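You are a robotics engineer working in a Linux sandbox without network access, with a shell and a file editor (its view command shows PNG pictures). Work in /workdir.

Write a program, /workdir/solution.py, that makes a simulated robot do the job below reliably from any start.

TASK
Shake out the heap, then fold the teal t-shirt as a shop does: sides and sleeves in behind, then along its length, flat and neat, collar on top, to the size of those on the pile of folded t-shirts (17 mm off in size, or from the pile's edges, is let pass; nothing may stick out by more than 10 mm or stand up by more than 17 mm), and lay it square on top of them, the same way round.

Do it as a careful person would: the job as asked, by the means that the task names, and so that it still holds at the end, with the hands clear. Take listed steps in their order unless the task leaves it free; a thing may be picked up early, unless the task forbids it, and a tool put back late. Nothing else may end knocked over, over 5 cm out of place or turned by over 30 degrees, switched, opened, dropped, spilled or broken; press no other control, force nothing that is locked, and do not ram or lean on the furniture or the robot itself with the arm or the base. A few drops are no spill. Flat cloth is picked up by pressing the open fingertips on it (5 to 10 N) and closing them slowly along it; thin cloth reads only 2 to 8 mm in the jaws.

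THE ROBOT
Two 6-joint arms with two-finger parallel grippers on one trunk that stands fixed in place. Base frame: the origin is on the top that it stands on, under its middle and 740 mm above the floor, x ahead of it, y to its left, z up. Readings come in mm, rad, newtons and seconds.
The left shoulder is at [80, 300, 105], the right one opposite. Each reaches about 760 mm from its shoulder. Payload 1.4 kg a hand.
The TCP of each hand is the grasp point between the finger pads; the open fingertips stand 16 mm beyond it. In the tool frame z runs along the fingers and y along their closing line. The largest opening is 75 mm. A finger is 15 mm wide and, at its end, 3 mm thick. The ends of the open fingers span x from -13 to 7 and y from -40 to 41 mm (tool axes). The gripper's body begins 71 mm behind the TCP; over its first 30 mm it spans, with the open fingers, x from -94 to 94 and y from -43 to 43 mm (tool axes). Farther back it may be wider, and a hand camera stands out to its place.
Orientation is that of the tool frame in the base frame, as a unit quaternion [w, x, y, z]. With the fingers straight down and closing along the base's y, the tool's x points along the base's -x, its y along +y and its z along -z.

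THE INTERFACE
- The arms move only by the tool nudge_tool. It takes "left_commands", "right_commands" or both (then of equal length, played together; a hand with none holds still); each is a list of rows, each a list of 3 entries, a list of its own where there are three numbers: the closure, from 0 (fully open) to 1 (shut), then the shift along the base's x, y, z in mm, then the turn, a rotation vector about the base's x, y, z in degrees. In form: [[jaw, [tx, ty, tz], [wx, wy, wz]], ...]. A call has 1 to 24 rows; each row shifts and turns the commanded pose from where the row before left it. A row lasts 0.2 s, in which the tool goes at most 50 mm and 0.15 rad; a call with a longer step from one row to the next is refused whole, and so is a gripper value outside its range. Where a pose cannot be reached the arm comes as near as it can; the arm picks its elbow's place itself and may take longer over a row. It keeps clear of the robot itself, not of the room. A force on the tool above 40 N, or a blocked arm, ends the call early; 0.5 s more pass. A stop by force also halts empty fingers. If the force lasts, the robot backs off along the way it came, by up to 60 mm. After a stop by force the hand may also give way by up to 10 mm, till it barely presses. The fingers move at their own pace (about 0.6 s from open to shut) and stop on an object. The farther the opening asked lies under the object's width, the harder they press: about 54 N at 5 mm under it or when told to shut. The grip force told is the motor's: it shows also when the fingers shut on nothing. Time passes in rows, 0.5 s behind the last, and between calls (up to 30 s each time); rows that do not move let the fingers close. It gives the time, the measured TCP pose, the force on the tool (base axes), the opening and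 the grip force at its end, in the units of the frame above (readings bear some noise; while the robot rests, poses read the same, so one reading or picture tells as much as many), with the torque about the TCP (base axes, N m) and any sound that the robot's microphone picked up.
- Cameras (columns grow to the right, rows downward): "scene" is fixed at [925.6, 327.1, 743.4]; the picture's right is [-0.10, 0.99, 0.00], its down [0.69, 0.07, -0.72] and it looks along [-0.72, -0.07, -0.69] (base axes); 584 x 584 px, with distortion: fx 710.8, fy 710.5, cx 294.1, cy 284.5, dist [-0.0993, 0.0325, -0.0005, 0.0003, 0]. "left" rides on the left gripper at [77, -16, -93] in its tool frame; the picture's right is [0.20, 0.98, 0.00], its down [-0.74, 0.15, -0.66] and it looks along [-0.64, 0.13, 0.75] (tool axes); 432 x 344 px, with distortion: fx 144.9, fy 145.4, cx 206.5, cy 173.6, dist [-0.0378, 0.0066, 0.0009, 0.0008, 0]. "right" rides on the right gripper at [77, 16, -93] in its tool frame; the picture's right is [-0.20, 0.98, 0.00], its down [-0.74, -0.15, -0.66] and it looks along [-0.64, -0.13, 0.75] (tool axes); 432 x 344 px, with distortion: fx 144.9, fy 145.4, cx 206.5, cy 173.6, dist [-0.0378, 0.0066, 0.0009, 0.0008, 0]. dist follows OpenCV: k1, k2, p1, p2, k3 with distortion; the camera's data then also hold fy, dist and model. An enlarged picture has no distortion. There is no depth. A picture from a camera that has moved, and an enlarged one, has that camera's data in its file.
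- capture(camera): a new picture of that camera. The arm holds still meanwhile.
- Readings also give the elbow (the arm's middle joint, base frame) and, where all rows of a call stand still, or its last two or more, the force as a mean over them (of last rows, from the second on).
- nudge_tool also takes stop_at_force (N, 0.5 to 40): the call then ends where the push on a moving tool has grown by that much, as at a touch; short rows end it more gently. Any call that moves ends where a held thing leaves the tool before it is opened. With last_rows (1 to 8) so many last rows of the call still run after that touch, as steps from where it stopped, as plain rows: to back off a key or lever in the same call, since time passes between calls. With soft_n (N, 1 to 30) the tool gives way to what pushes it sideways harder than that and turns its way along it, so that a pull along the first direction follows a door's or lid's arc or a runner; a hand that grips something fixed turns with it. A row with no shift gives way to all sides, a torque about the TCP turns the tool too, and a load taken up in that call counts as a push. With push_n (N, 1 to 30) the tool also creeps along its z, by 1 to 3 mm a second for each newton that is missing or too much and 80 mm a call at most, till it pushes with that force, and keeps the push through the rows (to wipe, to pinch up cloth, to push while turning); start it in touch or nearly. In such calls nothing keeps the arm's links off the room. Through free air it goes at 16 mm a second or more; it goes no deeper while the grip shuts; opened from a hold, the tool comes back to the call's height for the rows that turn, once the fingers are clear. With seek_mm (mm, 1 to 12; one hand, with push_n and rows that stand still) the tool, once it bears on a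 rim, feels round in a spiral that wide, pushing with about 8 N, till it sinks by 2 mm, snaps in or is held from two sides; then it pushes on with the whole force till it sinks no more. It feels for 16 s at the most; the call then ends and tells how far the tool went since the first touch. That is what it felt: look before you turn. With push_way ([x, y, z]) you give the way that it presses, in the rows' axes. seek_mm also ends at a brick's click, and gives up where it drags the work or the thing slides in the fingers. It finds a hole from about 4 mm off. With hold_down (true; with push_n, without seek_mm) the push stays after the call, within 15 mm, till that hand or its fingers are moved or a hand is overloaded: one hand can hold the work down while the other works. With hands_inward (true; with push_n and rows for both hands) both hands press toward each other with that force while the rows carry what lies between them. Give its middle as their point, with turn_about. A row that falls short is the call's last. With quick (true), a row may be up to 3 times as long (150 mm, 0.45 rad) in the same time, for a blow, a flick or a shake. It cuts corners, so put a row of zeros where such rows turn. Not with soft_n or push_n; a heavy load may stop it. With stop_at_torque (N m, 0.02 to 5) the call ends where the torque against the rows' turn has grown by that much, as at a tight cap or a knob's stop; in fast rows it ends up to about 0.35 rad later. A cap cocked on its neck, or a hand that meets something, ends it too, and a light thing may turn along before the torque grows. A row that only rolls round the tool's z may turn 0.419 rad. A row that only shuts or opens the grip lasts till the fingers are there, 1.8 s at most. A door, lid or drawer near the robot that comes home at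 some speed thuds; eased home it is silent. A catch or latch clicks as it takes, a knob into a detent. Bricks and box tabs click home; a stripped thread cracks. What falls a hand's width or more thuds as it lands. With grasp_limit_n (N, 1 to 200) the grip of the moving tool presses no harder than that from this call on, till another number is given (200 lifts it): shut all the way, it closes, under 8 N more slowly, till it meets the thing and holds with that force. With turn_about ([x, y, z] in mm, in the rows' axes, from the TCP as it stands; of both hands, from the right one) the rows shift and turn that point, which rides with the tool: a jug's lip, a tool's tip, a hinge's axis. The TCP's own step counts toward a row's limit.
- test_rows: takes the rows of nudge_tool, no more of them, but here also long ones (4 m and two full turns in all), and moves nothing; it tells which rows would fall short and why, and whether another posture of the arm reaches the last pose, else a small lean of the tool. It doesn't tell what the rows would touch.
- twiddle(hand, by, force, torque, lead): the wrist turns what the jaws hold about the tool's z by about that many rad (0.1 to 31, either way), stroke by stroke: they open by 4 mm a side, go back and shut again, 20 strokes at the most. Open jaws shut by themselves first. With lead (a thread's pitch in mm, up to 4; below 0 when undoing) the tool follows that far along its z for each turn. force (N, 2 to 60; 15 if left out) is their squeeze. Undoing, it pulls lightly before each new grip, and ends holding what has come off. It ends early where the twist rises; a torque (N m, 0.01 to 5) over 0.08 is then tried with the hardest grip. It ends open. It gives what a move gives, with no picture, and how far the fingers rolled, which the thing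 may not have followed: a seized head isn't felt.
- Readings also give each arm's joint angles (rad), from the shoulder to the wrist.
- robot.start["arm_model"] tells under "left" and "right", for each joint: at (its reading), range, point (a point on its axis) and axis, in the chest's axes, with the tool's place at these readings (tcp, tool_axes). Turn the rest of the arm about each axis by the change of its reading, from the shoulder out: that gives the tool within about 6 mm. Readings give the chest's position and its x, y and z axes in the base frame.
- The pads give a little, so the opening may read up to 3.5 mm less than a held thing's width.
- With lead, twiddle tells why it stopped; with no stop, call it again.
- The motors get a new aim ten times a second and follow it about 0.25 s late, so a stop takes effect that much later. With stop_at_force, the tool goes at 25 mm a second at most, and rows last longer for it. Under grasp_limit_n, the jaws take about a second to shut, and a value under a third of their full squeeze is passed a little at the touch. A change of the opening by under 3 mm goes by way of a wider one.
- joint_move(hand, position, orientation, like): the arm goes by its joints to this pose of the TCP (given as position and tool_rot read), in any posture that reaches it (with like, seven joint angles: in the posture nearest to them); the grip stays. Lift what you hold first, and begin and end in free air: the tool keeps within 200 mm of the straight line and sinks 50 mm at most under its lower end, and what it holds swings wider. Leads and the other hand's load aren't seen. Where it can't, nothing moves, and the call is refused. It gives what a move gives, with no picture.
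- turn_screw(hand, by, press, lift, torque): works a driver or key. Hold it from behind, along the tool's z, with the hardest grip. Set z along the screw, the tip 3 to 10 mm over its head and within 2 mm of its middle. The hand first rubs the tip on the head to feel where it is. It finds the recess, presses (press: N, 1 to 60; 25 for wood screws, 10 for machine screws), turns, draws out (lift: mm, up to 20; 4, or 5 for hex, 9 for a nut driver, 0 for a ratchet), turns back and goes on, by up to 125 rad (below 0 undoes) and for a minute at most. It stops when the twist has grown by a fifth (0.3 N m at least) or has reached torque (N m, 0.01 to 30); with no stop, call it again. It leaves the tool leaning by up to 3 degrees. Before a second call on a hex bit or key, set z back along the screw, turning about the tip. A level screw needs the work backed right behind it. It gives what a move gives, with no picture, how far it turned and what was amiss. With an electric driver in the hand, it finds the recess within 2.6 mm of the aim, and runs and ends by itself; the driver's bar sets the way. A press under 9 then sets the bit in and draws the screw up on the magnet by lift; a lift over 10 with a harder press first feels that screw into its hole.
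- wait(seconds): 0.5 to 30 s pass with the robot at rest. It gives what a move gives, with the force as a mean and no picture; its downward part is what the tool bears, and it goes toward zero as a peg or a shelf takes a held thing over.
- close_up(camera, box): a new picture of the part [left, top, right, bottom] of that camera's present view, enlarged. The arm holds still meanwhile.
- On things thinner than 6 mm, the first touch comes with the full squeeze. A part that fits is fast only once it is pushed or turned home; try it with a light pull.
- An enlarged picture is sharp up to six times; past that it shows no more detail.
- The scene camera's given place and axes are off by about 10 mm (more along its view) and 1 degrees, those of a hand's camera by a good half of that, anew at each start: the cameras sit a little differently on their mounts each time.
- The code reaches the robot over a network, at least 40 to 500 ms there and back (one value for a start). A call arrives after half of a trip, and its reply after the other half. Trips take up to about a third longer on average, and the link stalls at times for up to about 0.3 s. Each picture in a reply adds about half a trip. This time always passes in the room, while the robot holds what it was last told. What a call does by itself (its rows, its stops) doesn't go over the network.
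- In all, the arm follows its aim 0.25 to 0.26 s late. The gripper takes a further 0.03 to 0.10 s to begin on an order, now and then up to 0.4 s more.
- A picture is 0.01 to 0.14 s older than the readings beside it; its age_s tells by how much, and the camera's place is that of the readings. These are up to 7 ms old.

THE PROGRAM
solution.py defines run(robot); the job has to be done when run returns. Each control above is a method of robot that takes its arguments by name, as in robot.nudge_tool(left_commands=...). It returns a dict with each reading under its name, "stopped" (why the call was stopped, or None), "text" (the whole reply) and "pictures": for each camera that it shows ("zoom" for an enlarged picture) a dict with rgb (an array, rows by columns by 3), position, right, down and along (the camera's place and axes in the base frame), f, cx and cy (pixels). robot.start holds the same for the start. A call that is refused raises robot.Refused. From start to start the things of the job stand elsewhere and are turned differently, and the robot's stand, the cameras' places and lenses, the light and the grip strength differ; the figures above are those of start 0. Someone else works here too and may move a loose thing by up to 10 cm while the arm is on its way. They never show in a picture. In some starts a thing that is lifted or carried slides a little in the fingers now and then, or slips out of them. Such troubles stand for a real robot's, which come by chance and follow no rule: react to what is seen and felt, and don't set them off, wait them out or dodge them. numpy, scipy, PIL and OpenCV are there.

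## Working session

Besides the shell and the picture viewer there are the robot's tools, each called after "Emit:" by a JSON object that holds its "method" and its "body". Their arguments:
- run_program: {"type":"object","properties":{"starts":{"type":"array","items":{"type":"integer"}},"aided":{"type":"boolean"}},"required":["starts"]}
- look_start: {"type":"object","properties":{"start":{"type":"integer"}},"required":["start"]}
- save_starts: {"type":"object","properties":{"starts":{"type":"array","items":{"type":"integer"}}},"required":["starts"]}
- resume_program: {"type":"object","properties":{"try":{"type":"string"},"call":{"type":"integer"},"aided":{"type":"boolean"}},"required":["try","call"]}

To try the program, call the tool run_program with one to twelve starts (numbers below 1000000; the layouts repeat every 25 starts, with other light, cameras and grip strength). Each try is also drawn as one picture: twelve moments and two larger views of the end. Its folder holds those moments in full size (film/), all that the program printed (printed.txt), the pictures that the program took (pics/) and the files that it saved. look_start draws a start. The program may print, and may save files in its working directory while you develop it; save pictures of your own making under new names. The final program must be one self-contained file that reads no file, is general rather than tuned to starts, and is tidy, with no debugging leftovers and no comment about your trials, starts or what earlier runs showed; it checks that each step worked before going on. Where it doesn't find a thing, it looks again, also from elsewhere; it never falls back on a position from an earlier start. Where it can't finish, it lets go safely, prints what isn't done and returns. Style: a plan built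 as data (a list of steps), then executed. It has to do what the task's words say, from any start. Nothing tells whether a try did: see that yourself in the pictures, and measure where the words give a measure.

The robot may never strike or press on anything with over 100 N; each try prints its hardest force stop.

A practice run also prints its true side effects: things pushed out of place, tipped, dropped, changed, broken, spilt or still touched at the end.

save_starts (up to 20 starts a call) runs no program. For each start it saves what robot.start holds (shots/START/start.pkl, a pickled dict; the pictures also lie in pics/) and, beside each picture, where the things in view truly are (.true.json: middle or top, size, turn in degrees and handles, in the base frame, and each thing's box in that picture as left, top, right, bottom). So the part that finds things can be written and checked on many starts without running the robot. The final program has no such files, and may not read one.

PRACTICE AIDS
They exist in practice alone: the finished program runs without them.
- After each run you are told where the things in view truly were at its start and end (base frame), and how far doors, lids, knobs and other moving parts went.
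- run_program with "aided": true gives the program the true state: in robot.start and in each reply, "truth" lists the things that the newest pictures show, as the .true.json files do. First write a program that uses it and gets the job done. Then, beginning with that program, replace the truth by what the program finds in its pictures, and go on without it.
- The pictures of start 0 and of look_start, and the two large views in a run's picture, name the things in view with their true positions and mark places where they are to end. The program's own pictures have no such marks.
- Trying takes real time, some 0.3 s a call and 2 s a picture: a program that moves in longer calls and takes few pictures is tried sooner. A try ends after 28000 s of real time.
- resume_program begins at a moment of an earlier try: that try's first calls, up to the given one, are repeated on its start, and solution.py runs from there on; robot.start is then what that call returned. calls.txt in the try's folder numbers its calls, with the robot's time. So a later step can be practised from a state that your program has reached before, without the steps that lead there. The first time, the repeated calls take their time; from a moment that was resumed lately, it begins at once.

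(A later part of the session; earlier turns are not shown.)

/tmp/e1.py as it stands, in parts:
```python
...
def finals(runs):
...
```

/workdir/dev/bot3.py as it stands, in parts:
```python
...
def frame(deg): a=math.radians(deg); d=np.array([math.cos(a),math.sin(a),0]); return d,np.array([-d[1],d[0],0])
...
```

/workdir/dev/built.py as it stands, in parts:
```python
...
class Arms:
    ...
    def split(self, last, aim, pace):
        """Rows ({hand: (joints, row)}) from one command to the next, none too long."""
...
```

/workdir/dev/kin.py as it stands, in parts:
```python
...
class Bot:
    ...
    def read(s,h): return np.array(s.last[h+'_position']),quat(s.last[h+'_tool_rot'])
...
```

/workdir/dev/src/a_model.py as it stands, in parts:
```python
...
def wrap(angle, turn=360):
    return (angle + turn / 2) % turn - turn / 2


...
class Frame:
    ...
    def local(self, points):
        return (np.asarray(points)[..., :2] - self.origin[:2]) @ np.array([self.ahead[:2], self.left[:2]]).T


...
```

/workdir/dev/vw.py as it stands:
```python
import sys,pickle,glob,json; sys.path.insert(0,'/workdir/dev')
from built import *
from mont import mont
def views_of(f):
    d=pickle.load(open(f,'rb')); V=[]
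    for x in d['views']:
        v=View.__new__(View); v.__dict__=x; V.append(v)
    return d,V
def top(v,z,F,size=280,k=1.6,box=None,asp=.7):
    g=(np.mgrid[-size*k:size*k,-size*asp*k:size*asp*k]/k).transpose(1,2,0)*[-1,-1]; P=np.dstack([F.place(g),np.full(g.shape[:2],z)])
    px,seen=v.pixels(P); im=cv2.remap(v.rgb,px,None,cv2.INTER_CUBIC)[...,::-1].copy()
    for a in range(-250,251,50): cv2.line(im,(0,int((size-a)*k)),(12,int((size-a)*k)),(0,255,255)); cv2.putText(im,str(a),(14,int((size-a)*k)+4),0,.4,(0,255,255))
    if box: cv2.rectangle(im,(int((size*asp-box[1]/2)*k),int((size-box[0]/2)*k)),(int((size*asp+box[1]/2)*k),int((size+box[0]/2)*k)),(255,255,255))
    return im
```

```bash
cd /workdir/dev; cp -r src src_057; cat /tmp/e1.py; cat /tmp/e4.py; python /tmp/e4.py 055 056 057 2>&1 | tail -60
```

```text
import sys,glob,re; sys.path.insert(0,'/workdir/dev')
from vw import *
def finals(runs):
    for run in runs:
        for D in sorted(glob.glob(f'/workdir/data/{run}/*'),key=lambda x:int(x.split('/')[-1])):
            for fp in sorted(glob.glob(D+'/k*_pile.pkl')):
                after=[f for f in sorted(glob.glob(D+'/k*_cloth.pkl')) if f>fp]
                if not after: continue
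                d,V_=views_of(fp); e=Eyes.__new__(Eyes); e.wood=d['wood']; P=Pile(e,V_)
                d2,W=views_of(after[0])
                if d2['height']<30: continue
                yield f"{run[1:]}/{D.split('/')[-1]}",e,P,Cloth(e,W,d2['height'])
def ledge(c,frame,side):
    ahead,left=frame.local(c.outline).T
    flank=(side*left>0)&(ahead>-30)&(ahead<70)
    slope,edge=np.polyfit(ahead[flank]-60,left[flank],1)
    along,inset=np.mgrid[-80:10,-6:46]
    best=[]
    for view in c.views[-2:]:
        sc=[]
        for fan in np.arange(-0.05,0.3,0.025):
            spots=frame.place(np.stack([60+along,edge+slope*along-side*(inset+fan*along)],-1))
            pixels=view.pixels(np.dstack([spots,np.full(spots.shape[:2],c.height)]))[0]
            tone=np.log(cv2.remap(view.rgb,pixels,None,cv2.INTER_LINEAR)[...,1].astype(np.float32)+8)
            dip=np.minimum(tone[:,:-8],tone[:,8:])-tone[:,4:-4]
            sc.append(np.median(dip,0))
        sc=np.max(sc,0); i=sc[8:].argmax()+8
        best.append((i-2,round(float(sc[i]),2)))
    return best
if __name__=='__main__':
    ims=[];lab=[]
    for name,e,P,c in finals(sys.argv[1:]):
        r=[ledge(c,P.frame,s) for s in (1,-1)]
        print(name,'L',[(int(a),b) for a,b in r[0]],'R',[(int(a),b) for a,b in r[1]])
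        ims.append(top(c.views[-1],P.height+28,P.frame,135,1.1,(229,189),.95)); lab.append(name)
    cv2.imwrite('/workdir/dev/m1.png',mont(ims,6,None,lab))
import sys; sys.path.insert(0,'/tmp'); from e1 import *
import built as B
B.trace=lambda *a:print('    ',*a); B.mark=B.final_look=lambda *a,**k:None
for name,e,P,c in finals(sys.argv[1:]):
    j=Job.__new__(Job); j.pile,j.cloth,j.eyes=P,c,e; print(name,'shows',j.pile_shows()); print('   ->',B._neat(j,.8))
56/23 shows False
     RESULT none 12,20,-1,-6 0.939873371309825 False
  the shirt does not lie square on the pile
   -> False
57/25 shows False
     RESULT back,right,front,left -2,9,1,8 size -1,17 bulges 9,6,2 ledges 0,0 hump 4.0 pile 217 177 31.5
  off in size by 17 mm, off the pile's edges by 9 mm, sticks out by 9 mm, stands up by 4 mm
   -> False
57/27 shows False
     RESULT back,right,front,left 4,6,4,3 size 7,9 bulges 9,7,3 ledges 8,0 hump 8.0 pile 212 174 31.5
  off in size by 9 mm, off the pile's edges by 6 mm, sticks out by 9 mm, stands up by 8 mm
   -> False
57/29 shows False
     RESULT back,right,front,left -8,5,6,5 size -2,10 bulges 7,8,2 ledges 6,0 hump 12.0 pile 215 177 31.5
  off in size by 10 mm, off the pile's edges by 8 mm, sticks out by 8 mm, stands up by 12 mm
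   -> True
57/29 shows False
     RESULT back,right,front,left -4,0,2,5 size -2,5 bulges 10,11,5 ledges 0,8 hump 8.0 pile 215 177 31.5
  off in size by 5 mm, off the pile's edges by 5 mm, sticks out by 11 mm, stands up by 8 mm
   -> False
57/30 shows False
     RESULT back,right,front,left 1,7,-2,10 size -1,17 bulges 9,11,3 ledges 0,10 hump 12.0 pile 213 175 31.5
  off in size by 17 mm, off the pile's edges by 10 mm, sticks out by 11 mm, stands up by 12 mm
   -> False
57/36 shows False
     RESULT back,right,front,left -4,14,3,2 size -1,16 bulges 16,5,2 ledges 0,0 hump 8.0 pile 219 178 31.5
  off in size by 16 mm, off the pile's edges by 14 mm, sticks out by 16 mm, stands up by 8 mm
   -> False
57/38 shows False
     RESULT back,right,front,left -2,-3,1,-6 size -1,-10 bulges 3,5,2 ledges 0,0 hump 10.0 pile 217 177 31.5
  off in size by 10 mm, off the pile's edges by 6 mm, sticks out by 5 mm, stands up by 10 mm
   -> True
57/41 shows False
     RESULT back,right,front,left 5,10,3,7 size 8,17 bulges 6,4,3 ledges 0,0 hump 10.0 pile 221 177 31.5
  off in size by 17 mm, off the pile's edges by 10 mm, sticks out by 6 mm, stands up by 10 mm
   -> False
57/41 shows False
     RESULT back,right,front,left 3,6,1,8 size 4,14 bulges 11,6,6 ledges 0,0 hump 8.0 pile 221 177 31.5
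  off in size by 14 mm, off the pile's edges by 8 mm, sticks out by 11 mm, stands up by 8 mm
   -> False
57/44 shows False
     RESULT back,right,front,left -6,4,8,4 size 3,8 bulges 9,5,2 ledges 0,0 hump 22.0 pile 214 175 31.5
  off in size by 8 mm, off the pile's edges by 8 mm, sticks out by 9 mm, stands up by 22 mm
   -> False
57/47 shows False
     RESULT back,right,front,left -1,-3,5,-3 size 4,-5 bulges 8,3,3 ledges 0,0 hump 12.0 pile 218 176 31.5
  off in size by 5 mm, off the pile's edges by 5 mm, sticks out by 8 mm, stands up by 12 mm
   -> True
57/48 shows False
     RESULT back,right,front,left 2,18,6,-6 size 8,12 bulges 9,4,9 ledges 0,0 hump 8.0 pile 216 174 31.5
  off in size by 12 mm, off the pile's edges by 18 mm, sticks out by 9 mm, stands up by 8 mm
   -> False
57/48 shows False
     RESULT back,right,front,left 3,21,2,-5 size 5,15 bulges 13,6,3 ledges 0,0 hump 10.0 pile 216 174 31.5
  off in size by 15 mm, off the pile's edges by 21 mm, sticks out by 13 mm, stands up by 10 mm
   -> False
57/49 shows False
     RESULT back,right,front,left 14,-8,-14,16 size 0,8 bulges 4,4,9 ledges 0,0 hump 18.0 pile 219 170 31.5
  off in size by 8 mm, off the pile's edges by 16 mm, sticks out by 9 mm, stands up by 18 mm
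   -> False
```

```bash
cd /workdir/dev; cat mock.py; sed -n 60,269p src/a_model.py
```

```text
# kinematic stand-in that draws a flat picture of the table; only to catch slips in the code
import sys,os,glob,runpy,pickle,time; sys.path.insert(0,'/workdir/dev')
import numpy as np, cv2, math
from scipy.spatial.transform import Rotation as Rot
import built as B
from built import *
from scipy.optimize import least_squares
def jn(hand,a):
    sign=MIRROR[hand]; return np.array([sign*a[0],a[1],a[3],a[4],sign*(a[5]-math.pi/2),sign*a[6]])
class Mock:
    class Refused(Exception): pass
    def __init__(s,cloths,pile=((278,-161),134),square=False):
        s.table=((MAP[...,0]<780)&(MAP[...,1]>-410)&(MAP[...,1]<410)&(np.linalg.norm(MAP-[690,-290],axis=-1)>70)&(np.linalg.norm(MAP-[700,-140],axis=-1)>70)) if square else (MAP.sum(-1)<990)&(MAP[...,0]-MAP[...,1]<650)&(np.linalg.norm(MAP-[60,300],axis=-1)>90)&(np.linalg.norm(MAP-[150,580],axis=-1)>130)
        s.st=pickle.load(open('/workdir/shots/8/start.pkl','rb')); s.q={h:jn(h,s.st[h+'_joint angles']) for h in HANDS}; s.jaw=dict.fromkeys(HANDS,0.); s.t=0; s.cloths=cloths; s.n=0; s.shown=-1; s.held=False
        s.p={h:chain(h,s.q[h])[:2] for h in HANDS}; s.mount={h:View(h,s.st['pictures'][h],s.q[h],75) for h in HANDS}; s.pile=Frame(*pile); s.start=s.out(); s.start['pictures']=s.st['pictures']; s.worst=99
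    def out(s):
        r=dict(text='',stopped=None,time_s=round(s.t,1))
        for h in HANDS:
            q,g=s.q[h],MIRROR[h]; r[h+'_joint angles']=[g*q[0],q[1],0,q[2],q[3],g*q[4]+math.pi/2,g*q[5]]; r[h+'_opening']=round(max(75*(1-s.jaw[h]),6.5 if s.held else 0),1); r[h+'_force']=[0,0,0]
        return r
    def solve(s,h):
        p,R=s.p[h]
        def f(q): t,A,_=chain(h,q); return np.r_[t-p,200*Rot.from_matrix(A@R.T).as_rotvec()]
        s.q[h]=least_squares(f,s.q[h],method='lm').x
    def nudge_tool(s,left_commands=None,right_commands=None,quick=False,**k):
        for i in range(len(left_commands or right_commands)):
            for h,c in(('left',left_commands),('right',right_commands)):
                if not c: continue
                j,d,w=c[i]; assert len(c)<=24 and 0<=j<=1 and np.linalg.norm(d)<=50*(3 if quick else 1) and np.radians(np.linalg.norm(w))<=.15*(3 if quick else 1),(j,d,w)
                s.p[h]=(s.p[h][0]+d,Rot.from_rotvec(w,degrees=True).as_matrix()@s.p[h][1]); s.solve(h)
                if j==1 and s.jaw[h]<1 and s.p[h][0][2]<45: s.held=True
                if j<1 and s.jaw[h]==1 and s.held: s.held=False; s.n=min(s.n+1,len(s.cloths)-1)
                s.jaw[h]=j
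            g=gaps(*[chain(h,s.q[h])[2] for h in HANDS]).min(); s.worst=min(s.worst,g)
            if g<18: B.trace('   GAP',round(g),'row',i)
        s.t+=.7+.2*len(left_commands or right_commands); return s.out()
    def joint_move(s,hand,position,orientation,like=None): s.q[hand]=jn(hand,like); s.p[hand]=chain(hand,s.q[hand])[:2]; return s.out()
    def wait(s,seconds): return s.out()
    def draw(s,h):
        d=dict(s.st['pictures'][h]); m=s.mount[h]; t,R,_=chain(h,s.q[h]); P=t+R@m.mount; A=R@m.aim; d.update(position=P,right=A[:,0],down=A[:,1],along=A[:,2])
        v,u=np.mgrid[:344,:432]; r=m.rays(np.c_[u.ravel(),v.ravel()])@A.T; r[:,2]=np.minimum(r[:,2],-1e-3); im=np.zeros((344,432,3),np.uint8)+np.uint8([150,150,150])
        def lay(mask,z,col):
            c=to_cells(P+r*((z-P[2])/r[:,2])[:,None]).reshape(344,432,2).astype(np.float32); im[cv2.remap(mask.astype(np.uint8),c,None,0)>0]=col
        lay(s.table,0,(150,110,84))
        lay(filled(s.pile.place([(-108,87),(92,87),(108,49),(100,0),(108,-49),(92,-87),(-108,-87)])),32,(230,130,70))
        if s.shown!=s.n: s.now=s.cloths[s.n](); s.shown=s.n
        o,sun,z=s.now; lay(filled(o),z,(70,130,135))
        if sun is not None: lay(filled(sun),z,(230,215,170))
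        d['rgb']=im; return d
    def capture(s,camera): return dict(pictures={camera:s.draw(camera) if camera!='scene' else s.st['pictures']['scene']})
    def close_up(s,camera,box): return dict(pictures={'zoom':s.draw(camera) if camera!='scene' else None})
def go(cloths,**k):
    os.makedirs('/tmp/mock_start8',exist_ok=True); os.chdir('/tmp/mock_start8'); os.system('rm -f *'); open('log.txt','w')
    B.MOST_STEPS=7; B.calibrated=lambda views:{h:np.zeros(12) for h in HANDS}; m=Mock(cloths,**k); t=time.time(); B.run(m); print('mock ok',round(time.time()-t),'s, robot',round(m.t),'s, least gap',round(m.worst))

half=[(-430,0),(-430,155),(-195,152),(-215,200),(-110,235),(-38,124),(-25,98),(-11,70),(0,53),(-10,0)]; T=np.array(half+[(a,-b) for a,b in half[-2:0:-1]],float)
PR=np.array([(-205,50),(-105,50),(-105,-50),(-205,-50)],float)
def whole(pile,heap=(490,146),square=False):
    L={}; pf=B.Bench.place_for
    def spy(self,*a): L['f']=pf(self,*a); L['job']=self; return L['f']
    B.Bench.place_for=spy; side=1 if pile[0][1]<0 else -1
    def st(F,poly,pr=None,z=4): return F.place(np.array(poly,float)),None if pr is None else F.place(pr),z
    def q(): f=L['f']; return st(Frame(f(25-430),f.angle+180),T,PR)
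    def one():
        f=L['f']; h=T.copy(); h[:,1]=np.minimum(T[:,1]*side,92)*side; L['F']=Frame(f(25-90,-side*215),f.angle-90*side); return st(L['F'],h,PR)
    def two(): h=T.copy(); h[:,1]=np.clip(T[:,1],-92,92); return st(L['F'],h,PR)
    cl=[lambda:st(Frame(heap,0),[(-90,0),(0,110),(90,0),(0,-120)]),lambda:st(L['f'],[(15,20),(-350,80),(-480,0),(-350,-60),(15,-20)]),
        lambda:st(L['f'],[(15,240),(-60,235),(-90,155),(-330,155),(-330,-155),(-90,-155),(-60,-235),(15,-240)]),q,one,two,lambda:st(Frame(*pile),[(-110,92),(110,92),(110,-92),(-110,-92)],z=55)]
    go(cl,pile=pile,square=square); B.Bench.place_for=pf
if __name__=='__main__':
    P={'a':((278,-161),134),'b':((208,-90),138),'c':((244,-122),107),'d':((257,-171),152),'e':((230,-190),167),'s':((244,195),7)}[sys.argv[1]]
    B.V.update(eval(sys.argv[2]) if len(sys.argv)>2 else {}); whole(P,(163,-131) if sys.argv[1]=='s' else (490,146),sys.argv[1]=='s')
        return self.origin[:2] + np.asarray(points) @ np.array([self.ahead[:2], self.left[:2]])

    def local(self, points):
        return (np.asarray(points)[..., :2] - self.origin[:2]) @ np.array([self.ahead[:2], self.left[:2]]).T


# ------------------------------------------------------------------ the arms' geometry (mm, rad)

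BASE = {'left': np.array([60.0, 300.0, 105.0]), 'right': np.array([60.0, -300.0, 105.0])}
MIRROR = {'left': -1, 'right': 1}
UPPER_ARM, ELBOW_OFFSET, FOREARM, WRIST = 264.0, 60.0, 245.0, 74.0
TCP = np.array([44.5, 0.0, 166.0])      # from the wrist's hub, in tool axes
TIP = np.array([-1.0, 0.0, 16.0])       # middle between the fingertips, from the TCP
LOW = np.array([-2.58, -0.75, 0.45, -1.536, -1.535, -2.059])
HIGH = np.array([2.58, 2.059, 3.054, 1.536, 1.535, 2.059])
MARGIN = np.array([0.12, 0.12, 0.12, 0.12, 0.33, 0.12])     # kept from the limits; two wrist axes line up at the fifth's
HAND_BALLS = np.array(                  # x, y, z from the TCP and radius: body, camera and open fingers
    [[-45, 0, -150, 36], [-45, 0, -110, 36], [-72, 0, -84, 30], [-15, 0, -80, 28], [-25, 0, -42, 22], [0, 0, -5, 20],
     [15, 6, -112, 14], [48, 11, -108, 14], [80, 16, -103, 22]]
    + [[x, side * y, z, radius] for side in (-1, 1)
       for x, y, z, radius in ([-68, 52, -76, 28], [-15, 54, -76, 28], [-25, 48, -42, 22], [-6, 40, -8, 15])], float)
RADII = np.r_[55, 52, 52, 58, 78, 30, 30, 30, 30, 40, 50, 42, 44, HAND_BALLS[:, 3]]
ABOVE_FINGERS = np.r_[[True] * 13, HAND_BALLS[:, 2] < -60]
BASE_RADIUS, POST_RADIUS = 62, 35       # of an arm's base and of the post at the origin
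FOOT = np.array([42.0, 102.0, 45.0])    # how far the plate under an arm's base counts as reaching
ROOM = 30                               # kept between the robot's parts


def attitude(yaw, tilt=0.0):
    """Tool axes for pinching up a ridge that runs along yaw, with the fingers tilted toward it."""
    return Rotation.from_euler('ZY', [yaw, -tilt], degrees=True).as_matrix() @ np.diag([-1.0, 1.0, -1.0])


def ridge_of(axes):
    return bearing(np.cross(axes[:, 1], UP))


def chain(hand, q):
    """TCP, tool axes and the centres of the balls that cover the arm, for joints of any leading shape."""
    a, b, c, d, e, f = np.moveaxis(np.asarray(q, float)[..., None], -2, 0)
    out = np.concatenate([np.cos(a), np.sin(a), 0 * a], -1)
    side = np.concatenate([-np.sin(a), np.cos(a), 0 * a], -1)

    def way(angle):
        return out * np.sin(angle) + UP * np.cos(angle)

    def between(start, end, shares):
        return start[..., None, :] + (end - start)[..., None, :] * shares[:, None]

    shoulder = BASE[hand] + 20 * out
    elbow = shoulder + UPPER_ARM * way(b)
    bend = elbow + ELBOW_OFFSET * way(b + c - math.pi / 2)
    wrist = bend + FOREARM * way(b + c)
    x, z = way(b + c + d + math.pi / 2), way(b + c + d)
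    hub = wrist + WRIST * z
    motors = np.stack([wrist + 12 * z, hub, hub - 62 * x], -2)
    y, z = side * np.cos(e) + z * np.sin(e), z * np.cos(e) - side * np.sin(e)
    x, y = x * np.cos(f) + y * np.sin(f), y * np.cos(f) - x * np.sin(f)
    axes = np.stack([x, y, z], -1)
    tcp = hub + axes @ TCP
    balls = [between(shoulder, elbow, np.arange(2, 6) / 5), between(bend, wrist, np.r_[0.08, 0.4:1:5j]), motors,
             tcp[..., None, :] + (HAND_BALLS[:, :3] * [1, MIRROR[hand], 1]) @ np.swapaxes(axes, -1, -2)]
    return tcp, axes, np.concatenate(balls, -2)


def fingertips(hand, q):
    tcp, axes, _ = chain(hand, q)
    return tcp + axes @ TIP


def gaps(first, second):
    """For each ball of one arm, the room to the other arm."""
    distance = np.linalg.norm(first[..., :, None, :] - second[..., None, :, :], axis=-1)
    return (distance - RADII[:, None] - RADII).min(-1)


def outside_box(beyond):
    """How far points lie outside a box, from how far they lie beyond its faces along each of its axes."""
    return np.linalg.norm(np.maximum(beyond, 0), axis=-1) + np.minimum(beyond.max(-1), 0)


def own_gaps(hand, balls):
    """For each ball of the hand, the room to its own upper arm, base and foot, and to the post."""
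    hand_balls = balls[..., 10:, :]
    upper_arm = (np.linalg.norm(hand_balls[..., None, :] - balls[..., None, :4, :], axis=-1) - RADII[:4]).min(-1)
    from_base = hand_balls - BASE[hand]
    base = np.hypot(np.linalg.norm(from_base[..., :2], axis=-1), np.maximum(0, from_base[..., 2])) - BASE_RADIUS
    foot = outside_box(np.abs(hand_balls - level(BASE[hand])) - FOOT)
    post = np.linalg.norm(hand_balls[..., :2], axis=-1) - POST_RADIUS
    return np.minimum.reduce([upper_arm, base, foot, post]) - RADII[10:]


def firmness(yaw, lean, tilt, swing):
    """Weights on turns about a ridge along yaw, about the closing line and about the vertical."""
    return np.array([lean * heading(yaw), tilt * heading(yaw + 90), swing * UP])


class Planner:
    """Finds postures ({hand: joints}) that keep the arms clear of each other, of the table and of the pile."""

    def __init__(self):
        self.pile = None

    def settle(self, joints, goals, inertia):
        """Joints that best meet the goals, from the given ones on, and the cost that is left.

        A goal is (fingertip point, tool axes, firmness). Hands without a goal stay and are kept clear of."""
        moved = [hand for hand in HANDS if hand in goals]
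        before = np.concatenate([joints[hand] for hand in moved])
        parked = {hand: chain(hand, joints[hand])[2] for hand in joints if hand not in goals}
        low, high = np.tile(LOW + MARGIN, len(moved)), np.tile(HIGH - MARGIN, len(moved))

        def misfit(x):
            parts, balls = [inertia * (x - before), 400 * (x - np.clip(x, low, high))], dict(parked)
            for i, hand in enumerate(moved):
                point, wanted, weights = goals[hand]
                tcp, axes, balls[hand] = chain(hand, x[:, 6 * i:6 * i + 6])
                turn = Rotation.from_matrix(axes @ wanted.T).as_rotvec()
                body, radii = balls[hand][:, ABOVE_FINGERS], RADII[ABOVE_FINGERS]
                parts += [2 * (tcp + axes @ TIP - point), turn @ weights.T,
                          x[:, 6 * i + 4, None] * np.interp(point[2], (220, 360), (0, 25)),   # high up, a straight wrist
                          np.maximum(0, ROOM - own_gaps(hand, balls[hand])),
                          0.5 * np.maximum(0, min(point[2], 45) + 15 + radii - body[..., 2])]
                if self.pile:
                    parts.append(np.maximum(0, 22 + radii - self.pile.distance(body)))
            if len(balls) == 2:
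                parts.append(np.maximum(0, ROOM - gaps(balls['left'], balls['right'])))
            return np.concatenate(parts, 1)

        x, unit = before.copy(), np.eye(len(before))
        for _ in range(40):
            errors = misfit(np.vstack([x, x + 1e-5 * unit]))
            slope = (errors[1:] - errors[0]).T / 1e-5
            steps = [-np.linalg.solve(slope.T @ slope + damping * unit, slope.T @ errors[0])
                     for damping in (1, 30, 1e3, 3e4, 1e6)]
            trials = x + np.array([step * 0.4 / max(np.abs(step).max(), 0.4) for step in steps] + [0 * x])
            costs = (misfit(trials) ** 2).sum(1)
            x = trials[costs.argmin()]
            if costs[-1] - costs.min() < 0.002 + 0.001 * costs.min():
                break
        return dict(joints, **{hand: x[6 * i:6 * i + 6] for i, hand in enumerate(moved)}), costs.min()

    def stance(self, joints, grips):
        """Joints with level fingertips over each grip (point, ridge yaw, tilt), and their cost."""
        joints, goals = dict(joints), {}
        for hand, (point, yaw, tilt) in grips.items():
            toward = point - BASE[hand]
            far = np.clip((np.hypot(*toward[:2]) - 200) / 450, 0, 1)
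            roll = math.radians(np.clip(wrap(bearing(toward) - yaw), -105, 105))
            joints[hand] = np.array([math.radians(bearing(toward)), 1.2 * far, 2.2 - 1.5 * far, 0.9 - 0.4 * far, 0, roll])
            goals[hand] = (point, attitude(yaw, tilt), firmness(yaw, 200, 8, 30))
        joints = self.settle(joints, {hand: (point + 30 * UP, *rest) for hand, (point, *rest) in goals.items()}, 0.1)[0]
        joints, cost = self.settle(joints, goals, 0.1)
        return self.shifted(joints, {hand: goals[hand][0] for hand in goals}), cost

    def shifted(self, joints, points):
        """The same attitudes with the fingertips at other points, the closing lines level."""
        goals = {}
        for hand, point in points.items():
            axes = chain(hand, joints[hand])[1]
            yaw = ridge_of(axes)
            tilt = math.degrees(math.atan2(axes[:, 2] @ heading(yaw), -axes[2, 2]))
            goals[hand] = (point, attitude(yaw, tilt), firmness(yaw, 200, 30, 60))
        return self.settle(joints, goals, 1)[0]

    def route(self, joints, ways, step, leans=None, turn=0.0):
        """Joints that take the fingertips through the ways' points, in steps of that length, and their mean cost.

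        Two hands turn with the line between them, one hand by `turn` degrees. At each point the fingers lean
        by `leans` degrees to the left of that line (from the right hand to the left one), if they can."""
        hands = list(ways)
        points = {hand: np.array([fingertips(hand, joints[hand]), *ways[hand]]) for hand in hands}
        start = {hand: chain(hand, joints[hand])[1] for hand in hands}
        legs = np.max([np.linalg.norm(np.diff(points[hand], axis=0), axis=1) for hand in hands], 0)
        marks = np.r_[0, np.cumsum(legs + 1e-6)]
        stops = np.linspace(0, marks[-1], math.ceil(marks[-1] / step) + 1)
        track = {hand: np.stack([np.interp(stops, marks, column) for column in points[hand].T], 1) for hand in hands}
        if len(hands) == 2:
            across = track['left'] - track['right']
            line = np.degrees(np.unwrap(np.arctan2(across[:, 1], across[:, 0])))
        else:
            line = ridge_of(start[hands[0]]) + turn * stops / stops[-1]
        lean = {}
        for hand in hands:
            fingers = start[hand][:, 2]
            now = math.degrees(math.atan2(fingers @ heading(line[0] + 90), -fingers[2]))
            lean[hand] = np.interp(stops, marks, np.r_[now, leans or np.zeros(len(legs))]) - now
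        stages, total = [], 0.0
        for i in range(1, len(stops)):
            goals = {hand: (track[hand][i],
                            turned(heading(line[i]), lean[hand][i]) @ turned(UP, line[i] - line[0]) @ start[hand],
                            firmness(line[i], 8, 20, 20)) for hand in hands}
            joints, cost = self.settle(joints, goals, 4)
            stages.append({hand: joints[hand] for hand in hands})
            total += cost
        return stages, total / len(stages)

    def best_stance(self, joints, grips, ways, leans=None):
        """Of the ways to stand over the grips (point, ridge yaw), the one that best suits what follows, and its cost."""
        options = {}
        for hand, (point, yaw) in grips.items():
            tried = [(self.stance({}, {hand: (point, yaw + flip, tilt)})[1], yaw + flip, tilt)
                     for flip in (0, 180) for tilt in (-15, 5, 30)]
            options[hand] = [(point, yaw, tilt) for cost, yaw, tilt in tried if cost < min(tried)[0] + 90]
        found = []
        for choice in itertools.product(*options.values()):
            posture, cost = self.stance(joints, dict(zip(grips, choice)))
            if all(max(np.abs(posture[hand] - other[hand]).max() for hand in grips) > 0.15 for other, _ in found):
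                found.append((posture, cost + self.route(posture, ways, 90, leans)[1]))
        return min(found, key=lambda option: option[1])
```

```bash
cd /workdir/dev; cat > /tmp/e6.py <<'EOF'
import sys; sys.path.insert(0,'/tmp'); from e1 import *
import re
cnt={}
for name,e,P,c in finals(sys.argv[1:]):
    run,s=name.split('/'); k=cnt[name]=cnt.get(name,-1)+1
    log=open(f'/workdir/data/0{run}/{s}/log.txt').read()
    var=[eval(m) for m in re.findall(r'(?:VARIANT|NEXT) (\{.*\})',log)]
    v=var[min(k,len(var)-1)] if var else {}
    strips=[m for m in re.findall(r'sides\? (\S+) (-?\d+) [^\n]*\nOP fold it along',log)]
    a,l=P.frame.local(c.outline).T
    def ed(x0,x1):
        m=(a>x0)&(a<x1); return np.median(l[m&(l>30)]),np.median(l[m&(l<-30)])
    b,m_,f=ed(-90,-50),ed(-20,20),ed(45,80)
    ch=c.chest; 
    front=a>a.max()-14
    print(f"{name:6} pile {P.frame.angle:4.0f} strip {strips[k][1] if k<len(strips) else '?':>4} skew {v.get('skew')} turn {v.get('turn')} half {v.get('half')} | mid back {np.mean(b):5.1f} centre {np.mean(m_):5.1f} front {np.mean(f):5.1f} | w {b[0]-b[1]:.0f} {m_[0]-m_[1]:.0f} {f[0]-f[1]:.0f} (pile {P.width:.0f}) | axis {math.degrees((np.mean(f)-np.mean(b))/132):5.1f} | chest {wrap(ch.angle-P.frame.angle) if ch else 0:5.1f} print {P.frame.local(c.print).round() if c.print is not None else None} collar {(l[front].min()+l[front].max())/2:.0f}")
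EOF
python /tmp/e6.py 056 057; ls /workdir/data/056 /workdir/data/055
```

```text
56/1   pile  125 strip  133 skew None turn None half 38 | mid back  -1.2 centre  -2.8 front  -5.7 | w 164 179 187 (pile 178) | axis  -2.0 | chest   3.8 print [-47.  -8.] collar -5
56/3   pile  132 strip  137 skew None turn None half 32 | mid back  -2.3 centre  -0.8 front  -1.8 | w 151 172 184 (pile 178) | axis   0.2 | chest  -8.3 print [-48.  -9.] collar -7
56/6   pile  138 strip  136 skew None turn None half 38 | mid back  -6.6 centre  -5.8 front  -7.4 | w 169 185 200 (pile 178) | axis  -0.4 | chest  -5.1 print [-44.  -8.] collar 3
56/7   pile  148 strip  135 skew None turn None half 32 | mid back   1.2 centre  -4.0 front  -8.6 | w 164 182 194 (pile 177) | axis  -4.3 | chest  -4.0 print [-43.  -6.] collar -6
56/9   pile  148 strip  132 skew None turn None half 38 | mid back  -5.9 centre  -7.8 front  -9.3 | w 170 185 202 (pile 173) | axis  -1.5 | chest  -5.8 print [-44. -14.] collar -0
56/10  pile  145 strip  136 skew None turn None half 32 | mid back  -3.1 centre  -6.2 front  -9.4 | w 160 163 166 (pile 175) | axis  -2.7 | chest  -0.1 print [-38.  -1.] collar -2
56/12  pile  139 strip  135 skew None turn None half 38 | mid back  -5.3 centre  -8.0 front -10.0 | w 161 182 202 (pile 174) | axis  -2.0 | chest  -7.6 print [-37. -15.] collar -13
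56/14  pile  152 strip  134 skew None turn None half 32 | mid back  -9.1 centre  -9.6 front  -8.6 | w 168 185 193 (pile 176) | axis   0.2 | chest  -3.5 print [-49.  -8.] collar -6
56/18  pile  137 strip  133 skew None turn None half 32 | mid back  -4.8 centre   2.8 front   1.9 | w 166 178 179 (pile 179) | axis   2.9 | chest  -0.2 print [-45.  -2.] collar -5
56/20  pile  137 strip  136 skew None turn None half 38 | mid back  -5.6 centre  -5.3 front  -5.8 | w 165 182 193 (pile 178) | axis  -0.1 | chest  -1.8 print [-42.  -6.] collar -9
56/23  pile  169 strip  135 skew None turn None half 32 | mid back  -6.1 centre -18.3 front -19.8 | w 179 185 163 (pile 177) | axis  -5.9 | chest -20.0 print [-52. -14.] collar 11
57/25  pile  129 strip  131 skew 1 turn 1 half 44 | mid back   1.1 centre   0.6 front  -0.8 | w 172 187 199 (pile 177) | axis  -0.8 | chest  -2.3 print [-42.  -1.] collar 2
57/27  pile  113 strip  136 skew 2.5 turn 1.5 half 38 | mid back  -0.1 centre  -0.4 front   1.0 | w 155 174 183 (pile 174) | axis   0.5 | chest   5.1 print [-42.  -9.] collar -11
57/29  pile  153 strip  136 skew 2.5 turn 0 half 44 | mid back  -4.5 centre  -0.3 front   1.2 | w 159 179 188 (pile 177) | axis   2.5 | chest   5.9 print [-42.  -2.] collar -8
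57/29  pile  153 strip  135 skew 1 turn 2.5 half 38 | mid back  -5.4 centre   1.6 front   7.3 | w 152 171 177 (pile 177) | axis   5.5 | chest   1.7 print [-44. -10.] collar -7
57/30  pile  147 strip  136 skew 1 turn 2.5 half 38 | mid back  -2.4 centre  -0.2 front  -1.5 | w 158 180 192 (pile 175) | axis   0.4 | chest   3.4 print [-48.  -8.] collar -8
57/36  pile  131 strip  133 skew 1 turn 1 half 44 | mid back  -1.6 centre   0.9 front  -5.3 | w 162 181 198 (pile 178) | axis  -1.6 | chest   3.0 print [-46.   5.] collar 5
57/38  pile  151 strip  134 skew 2.5 turn 1.5 half 38 | mid back  -4.0 centre  -1.9 front  -3.3 | w 160 169 169 (pile 177) | axis   0.3 | chest   2.3 print [-45.  -5.] collar -2
57/41  pile  130 strip  132 skew 1 turn 2.5 half 38 | mid back  -4.1 centre  -0.3 front  -1.3 | w 175 191 199 (pile 177) | axis   1.2 | chest   4.7 print [-36.   2.] collar 1
57/41  pile  130 strip  133 skew 2.5 turn 1.5 half 38 | mid back   4.1 centre   3.1 front   0.4 | w 174 182 194 (pile 177) | axis  -1.6 | chest  -1.2 print [-48.   1.] collar -9
57/44  pile  147 strip  135 skew 1 turn 1 half 44 | mid back  -2.9 centre   1.8 front   1.0 | w 160 176 186 (pile 175) | axis   1.7 | chest   7.5 print [-41.  -4.] collar -4
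57/47  pile  122 strip  134 skew 2.5 turn 1.5 half 38 | mid back   1.8 centre   3.0 front  -3.2 | w 159 170 170 (pile 176) | axis  -2.1 | chest   4.5 print [-37.   1.] collar -5
57/48  pile  168 strip  134 skew 2.5 turn 0 half 44 | mid back   1.1 centre -10.0 front -16.6 | w 164 180 180 (pile 174) | axis  -7.7 | chest  -3.5 print [-47.   0.] collar 34
57/48  pile  168 strip  136 skew 2.5 turn 1.5 half 38 | mid back  -0.4 centre -10.5 front -15.6 | w 165 177 187 (pile 174) | axis  -6.6 | chest -14.9 print [-49.  -6.] collar 27
57/49  pile    6 strip  -50 skew 1 turn 2.5 half 38 | mid back  12.9 centre  11.5 front  -4.2 | w 168 178 149 (pile 170) | axis  -7.4 | chest  -5.6 print [-56.  -7.] collar -14
/workdir/data/055:
0
10
11
13
15
16
19
2
22
3
4
5

/workdir/data/056:
1
10
12
14
17
18
20
23
3
6
7
9
```

```bash
cd /workdir/data; for s in 057/48 056/23 057/49 057/29; do echo == $s; grep -m1 pile $s/log.txt | cut -c1-120; grep -A22 -m1 'OP fold it along' $s/log.txt | grep -v 'gl0\|^ *\[\[' | cut -c1-230; done
```

```text
== 057/48
Wed Dec 23 00:28:05 2026 pile 249,-111,0 168 217 174 31.5
OP fold it along its length onto the pile min 30
  overlook.travel t=399.9 r9 | l 253,64,411 e 0,3,2 F 1,0,2 op 0.4 | r 324,-143,406 e -1,0,-3 F 0,1,2 op 0.0 gap 157  
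  stance 181 ['l yaw 52 tilt -36 lean 0', 'r yaw 45 tilt 23 lean -0']
  pinch.travel t=410.7 r13 | l 416,83,164 e -14,-14,33 F -3,2,-1 op 74.9 | r 277,-46,268 e -6,-6,2 F 2,0,1 op 75.1 gap 126  
  pinch.travel t=412.4 r1 | l 428,98,124 e -2,1,-7 F -4,1,0 op 74.9 | r 322,4,129 e -5,-3,-4 F 0,1,0 op 75.1 gap 43  
  fold_onto_pile.pinch t=415.4 r4 | l 413,85,34 e 1,4,-1 F -4,2,0 op 74.9 | r 342,18,33 e -4,-4,-1 F -1,1,1 op 75.1 gap 34  
  pinch.press t=417.8 r15 | l 415,84,2 e 2,3,-4 F 0,0,10 op 74.9 | r 344,22,8 e -1,0,3 F -1,-2,10 op 75.1 gap 27  
  pinch.shut t=421.1 r43 | l 415,82,3 e 2,1,-3 F 0,0,9 op 7.4 | r 344,22,8 e -1,0,3 F -2,-1,9 op 7.1 gap 27  
  pinch.shut t=422.2 r18 | l 414,82,3 e 2,1,-3 F 0,0,9 op 7.4 | r 344,22,8 e -1,0,3 F -2,-1,9 op 7.1 gap 27  
  carry.carry t=426.3 r45 | l 410,83,276 e -4,1,-1 F 0,0,-1 op 6.9 | r 341,19,274 e -3,-2,-3 F -1,0,0 op 7.0 gap 33  
  carry.carry t=431.5 r43 | l 128,-42,273 e 4,-4,0 F -1,1,-2 op 6.9 | r 103,-131,274 e -1,-3,0 F 1,0,1 op 6.8 gap 52  
  carry.carry t=437.9 r71 | l 331,-82,72 e 0,-1,3 F -3,0,-1 op 6.9 | r 313,-172,69 e 0,0,-1 F -3,1,0 op 6.7 gap 60  
    ['l yaw 52 tilt -41 lean 7', 'r yaw 85 tilt 48 lean 31']
  release.grip t=439.8 r24 | l 330,-81,73 e -1,1,3 F -5,1,0 op 38.1 | r 313,-172,70 e 0,-1,1 F -3,1,-1 op 37.0 gap 61  
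  fold_onto_pile.release t=442.4 r18 | l 373,-88,150 e -3,3,-8 F 0,-1,0 op 38.1 | r 365,-183,158 e 8,-2,1 F 0,1,0 op 37.0 gap 82  
  overlook.travel t=448.1 r5 | l 274,32,382 e 20,-30,-27 F 1,0,2 op 0.0 | r 322,-136,367 e 3,1,-6 F 0,0,-2 op 0.3 gap 112  
  overlook.travel t=449.8 r1 | l 248,63,407 e -6,2,-2 F 0,0,2 op 0.0 | r 320,-143,411 e -4,0,2 F 0,0,-2 op 0.3 gap 155  
SEEN k018 area 36500 mid 249,-103 print 295,-121 ('[[[158,-108,51],[192,-26,50],[198,-119,70],[225,-101,56]],[159,-74,43]]', 0.26, 83.0)
RESULT back,right,front,left 2,18,6,-6 size 8,12 bulges 9,4,9 ledges 0,0 hump 8.0 pile 216 174 31.5
== 056/23
Tue Dec 22 23:16:35 2026 pile 252,-111,0 168 215 169 31.5
OP fold it along its length onto the pile min 32
  overlook.travel t=355.1 r11 | l 257,62,411 e 2,-1,1 F -1,1,-2 op 0.0 | r 324,-143,410 e -2,3,1 F -1,1,-2 op 0.0 gap 151  
  stance 458 ['l yaw 56 tilt -40 lean 1', 'r yaw 52 tilt 26 lean -0']
  pinch.travel t=365.0 r15 | l 410,76,172 e -10,-14,39 F 1,0,1 op 74.9 | r 288,-50,274 e -4,-3,2 F 0,0,1 op 74.3 gap 131  
  pinch.travel t=366.6 r2 | l 423,91,131 e 3,1,-2 F -2,1,0 op 74.9 | r 335,12,129 e -5,1,-4 F 1,1,0 op 74.3 gap 48  
  fold_onto_pile.pinch t=369.4 r5 | l 405,72,39 e 1,-2,3 F 1,1,1 op 74.9 | r 357,29,31 e 0,2,-4 F 0,0,2 op 74.3 gap 28  
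  pinch.press t=371.5 r24 | l 405,77,7 e 1,2,-1 F 2,0,9 op 74.8 | r 357,32,7 e 1,5,2 F -1,-2,7 op 74.2 gap 20  
  pinch.shut t=374.7 r91 | l 405,75,7 e 0,0,-1 F 2,0,10 op 6.5 | r 355,33,7 e 0,6,2 F -1,-2,7 op 6.4 gap 19  
  pinch.shut t=375.6 r15 | l 405,75,7 e 0,0,-1 F 2,0,10 op 6.5 | r 355,33,7 e 0,6,2 F -2,-2,8 op 6.4 gap 19  
  carry.carry t=380.1 r73 | l 404,74,280 e 0,-1,3 F 0,1,-1 op 6.2 | r 357,31,270 e 1,4,-6 F 0,0,-2 op 6.3 gap 29  
  carry.carry t=385.1 r64 | l 124,-58,277 e 4,-5,3 F -2,0,-2 op 6.2 | r 102,-119,272 e -5,0,-1 F 0,0,1 op 6.2 gap 28  
  carry.carry t=391.3 r101 | l 329,-94,75 e -1,0,5 F -4,2,0 op 6.2 | r 316,-159,67 e 0,2,-3 F -3,1,-1 op 6.2 gap 37  
    ['l yaw 50 tilt -42 lean 6', 'r yaw 90 tilt 48 lean 26']
  release.grip t=392.8 r29 | l 329,-94,76 e 0,0,6 F -5,2,0 op 37.4 | r 316,-160,67 e 0,1,-2 F -2,1,-1 op 37.0 gap 39  
  fold_onto_pile.release t=395.0 r25 | l 375,-102,152 e 2,1,-5 F 0,0,1 op 37.4 | r 359,-169,157 e -1,0,-1 F -1,1,0 op 37.0 gap 58  
  overlook.travel t=400.7 r6 | l 271,30,383 e 17,-31,-27 F 2,0,3 op 0.3 | r 322,-132,364 e 3,4,-9 F 0,-2,-1 op 0.2 gap 107  
  overlook.travel t=402.2 r2 | l 247,64,406 e -6,3,-3 F 2,2,3 op 0.3 | r 322,-143,409 e -3,2,-1 F 1,-1,-2 op 0.2 gap 155  
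SEEN k017 area 35652 mid 261,-100 print 302,-109 ('[[[192,-118,52],[212,-58,43],[208,-73,71],[219,-90,57]],[184,-50,43]]', 0.26, 88.0)
RESULT back,right,front,left 10,18,-3,-8 size 8,10 bulges 6,12,18 hump 10.0 pile 216 177 31.5
== 057/49
Wed Dec 23 00:28:03 2026 pile 246,192,0 7 205 169 52.5
OP fold it along its length onto the pile min 32
  overlook.travel t=406.4 r8 | l 357,219,407 e 2,3,-2 F 1,-1,1 op 0.1 | r 249,-57,415 e -2,3,5 F 0,0,0 op 0.1 gap 222  
  stance 335 ['l yaw 66 tilt -32 lean 0', 'r yaw 41 tilt 35 lean -0']
  pinch.travel t=417.3 r14 | l 454,-77,194 e 22,49,61 F -3,1,-1 op 75.1 | r 331,-179,173 e -3,0,1 F 2,1,2 op 74.4 gap 122  
  pinch.travel t=419.5 r2 | l 437,-125,143 e 4,1,10 F -2,1,0 op 75.1 | r 340,-208,136 e 1,0,3 F 2,1,1 op 74.4 gap 104  
  fold_onto_pile.pinch t=422.5 r4 | l 413,-141,38 e -1,1,3 F 0,0,0 op 75.1 | r 353,-193,35 e -4,-2,0 F 0,0,1 op 74.4 gap 32  
  pinch.press t=424.8 r17 | l 416,-140,8 e 2,2,3 F -1,3,12 op 75.1 | r 353,-193,4 e -4,-1,-1 F -1,-1,12 op 74.3 gap 35  
  pinch.shut t=428.1 r46 | l 416,-143,8 e 1,-1,4 F -2,2,10 op 7.2 | r 356,-190,5 e -2,2,-1 F 1,0,10 op 7.4 gap 33  
  pinch.shut t=429.1 r19 | l 416,-143,8 e 1,-1,4 F -2,2,9 op 7.2 | r 356,-190,5 e -1,2,-1 F 0,0,9 op 7.4 gap 33  
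  carry.carry t=433.2 r53 | l 414,-143,273 e -3,-2,-4 F -1,-1,-1 op 7.4 | r 357,-190,276 e 1,4,0 F 1,0,-2 op 7.7 gap 27  
  carry.carry t=439.0 r50 | l 374,234,274 e -5,-5,1 F 2,-2,1 op 7.1 | r 379,167,276 e -5,8,3 F -1,-1,-2 op 7.1 gap 23  
  carry.carry t=445.6 r73 | l 200,222,100 e 29,-2,32 F 0,-2,1 op 7.1 | r 197,156,97 e 25,11,28 F 0,5,0 op 7.0 gap 34  
  carry.carry t=447.1 r24 | l 172,216,75 e 1,-8,7 F 1,-3,1 op 7.1 | r 168,153,76 e -4,7,7 F 1,5,0 op 7.0 gap 34  
    ['l yaw 77 tilt -17 lean 21', 'r yaw 106 tilt 53 lean -33']
  release.grip t=449.1 r27 | l 168,227,70 e -4,3,2 F 1,0,0 op 37.0 | r 165,146,67 e -6,0,-3 F 0,2,1 op 38.0 gap 33  
  fold_onto_pile.release t=454.9 r60 | l 131,217,138 e -2,4,-12 F 1,1,0 op 37.0 | r 129,141,140 e 2,0,-18 F 0,0,0 op 38.0 gap 29  
  fold_onto_pile.release t=456.0 r1 | l 134,215,152 e 1,3,2 F -1,0,-1 op 37.0 | r 128,140,155 e 1,-1,-3 F 0,0,-1 op 38.0 gap 31  
  overlook.travel t=461.8 r5 | l 330,195,371 e -26,-25,-38 F -1,-1,-1 op 0.0 | r 126,140,156 e -3,-3,-15 F 0,1,-1 op 0.0 gap 128  
  overlook.travel t=467.4 r6 | l 360,222,412 e 4,2,3 F 0,0,-4 op 0.0 | r 245,48,342 e -1,7,-5 F 0,0,-1 op 0.0 gap 148  
  overlook.travel t=470.1 r3 | l 360,222,412 e 4,2,3 F 0,0,-1 op 0.0 | r 249,-59,414 e -2,0,5 F 0,0,-1 op 0.0 gap 227  
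== 057/29
Wed Dec 23 00:28:29 2026 pile 251,-168,0 153 215 176 31.5
OP fold it along its length onto the pile min 26
  overlook.travel t=318.0 r8 | l 253,63,415 e 2,4,6 F 1,0,-1 op 0.0 | r 347,-192,409 e -1,1,0 F 1,1,2 op 0.0 gap 201  
  stance 146 ['l yaw 50 tilt -36 lean 0', 'r yaw 46 tilt 24 lean -0']
  pinch.travel t=328.0 r15 | l 405,75,161 e -4,-10,29 F 0,0,0 op 74.8 | r 277,-45,250 e -34,-35,117 F 1,0,1 op 75.0 gap 106  
  pinch.travel t=329.2 r1 | l 412,84,130 e 4,0,-2 F 1,-1,1 op 74.8 | r 306,-11,128 e -4,-1,-5 F 1,0,1 op 75.0 gap 45  
  fold_onto_pile.pinch t=331.2 r4 | l 393,68,38 e 1,0,2 F 0,-1,1 op 74.8 | r 322,5,33 e -6,-2,-2 F -1,0,1 op 75.0 gap 35  
  pinch.press t=333.4 r16 | l 395,70,7 e 2,2,1 F 0,0,11 op 74.9 | r 325,6,3 e -3,-1,-2 F 2,0,7 op 75.0 gap 30  
  pinch.shut t=336.4 r48 | l 393,70,7 e 1,1,1 F 1,1,10 op 7.0 | r 324,7,3 e -3,0,-1 F -1,0,6 op 7.1 gap 28  
  pinch.shut t=337.2 r14 | l 393,70,7 e 1,1,1 F 1,0,10 op 7.0 | r 324,7,3 e -3,0,-1 F -2,-1,7 op 7.1 gap 28  
  carry.carry t=341.2 r45 | l 387,70,276 e -6,1,0 F 0,0,-2 op 6.9 | r 326,3,276 e -1,-2,-1 F 1,0,-1 op 7.3 gap 32  
  carry.carry t=345.2 r37 | l 151,-66,275 e 2,-3,2 F -1,1,-2 op 6.8 | r 108,-142,272 e 0,-1,-1 F 2,0,1 op 7.3 gap 42  
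  carry.carry t=351.4 r69 | l 318,-151,90 e -20,8,21 F 0,-1,0 op 6.8 | r 279,-233,83 e -17,9,13 F -2,2,0 op 7.2 gap 50  
  carry.carry t=352.6 r13 | l 335,-160,76 e -3,-1,7 F -4,2,-1 op 6.8 | r 297,-242,68 e 0,-1,-1 F -2,2,-1 op 7.2 gap 56  
    ['l yaw 55 tilt -34 lean 3', 'r yaw 71 tilt 47 lean 27']
  release.grip t=353.8 r14 | l 336,-159,76 e -2,0,7 F -4,3,1 op 37.7 | r 295,-242,70 e -1,-1,1 F -3,1,-1 op 37.2 gap 58  
  fold_onto_pile.release t=355.9 r14 | l 379,-179,164 e 0,1,6 F -1,0,1 op 37.7 | r 336,-264,161 e -1,-2,4 F -1,1,0 op 37.2 gap 82  
  overlook.travel t=361.6 r4 | l 277,21,393 e 26,-38,-17 F 2,-1,3 op 0.1 | r 342,-190,365 e 4,0,-6 F -1,0,-2 op 0.2 gap 146  
  overlook.travel t=363.0 r1 | l 249,59,412 e -2,-1,2 F 0,-1,1 op 0.1 | r 343,-192,410 e -5,1,1 F 0,-1,-2 op 0.2 gap 195  
SEEN k018 area 36896 mid 246,-163 print 289,-184 ('[[[162,-167,67],[203,-74,48],[209,-197,65],[238,-129,59]],[159,-130,51]]', 0.27, 80.0)
RESULT back,right,front,left -8,5,6,5 size -2,10 bulges 7,8,2 ledges 6,0 hump 12.0 pile 215 177 31.5
```

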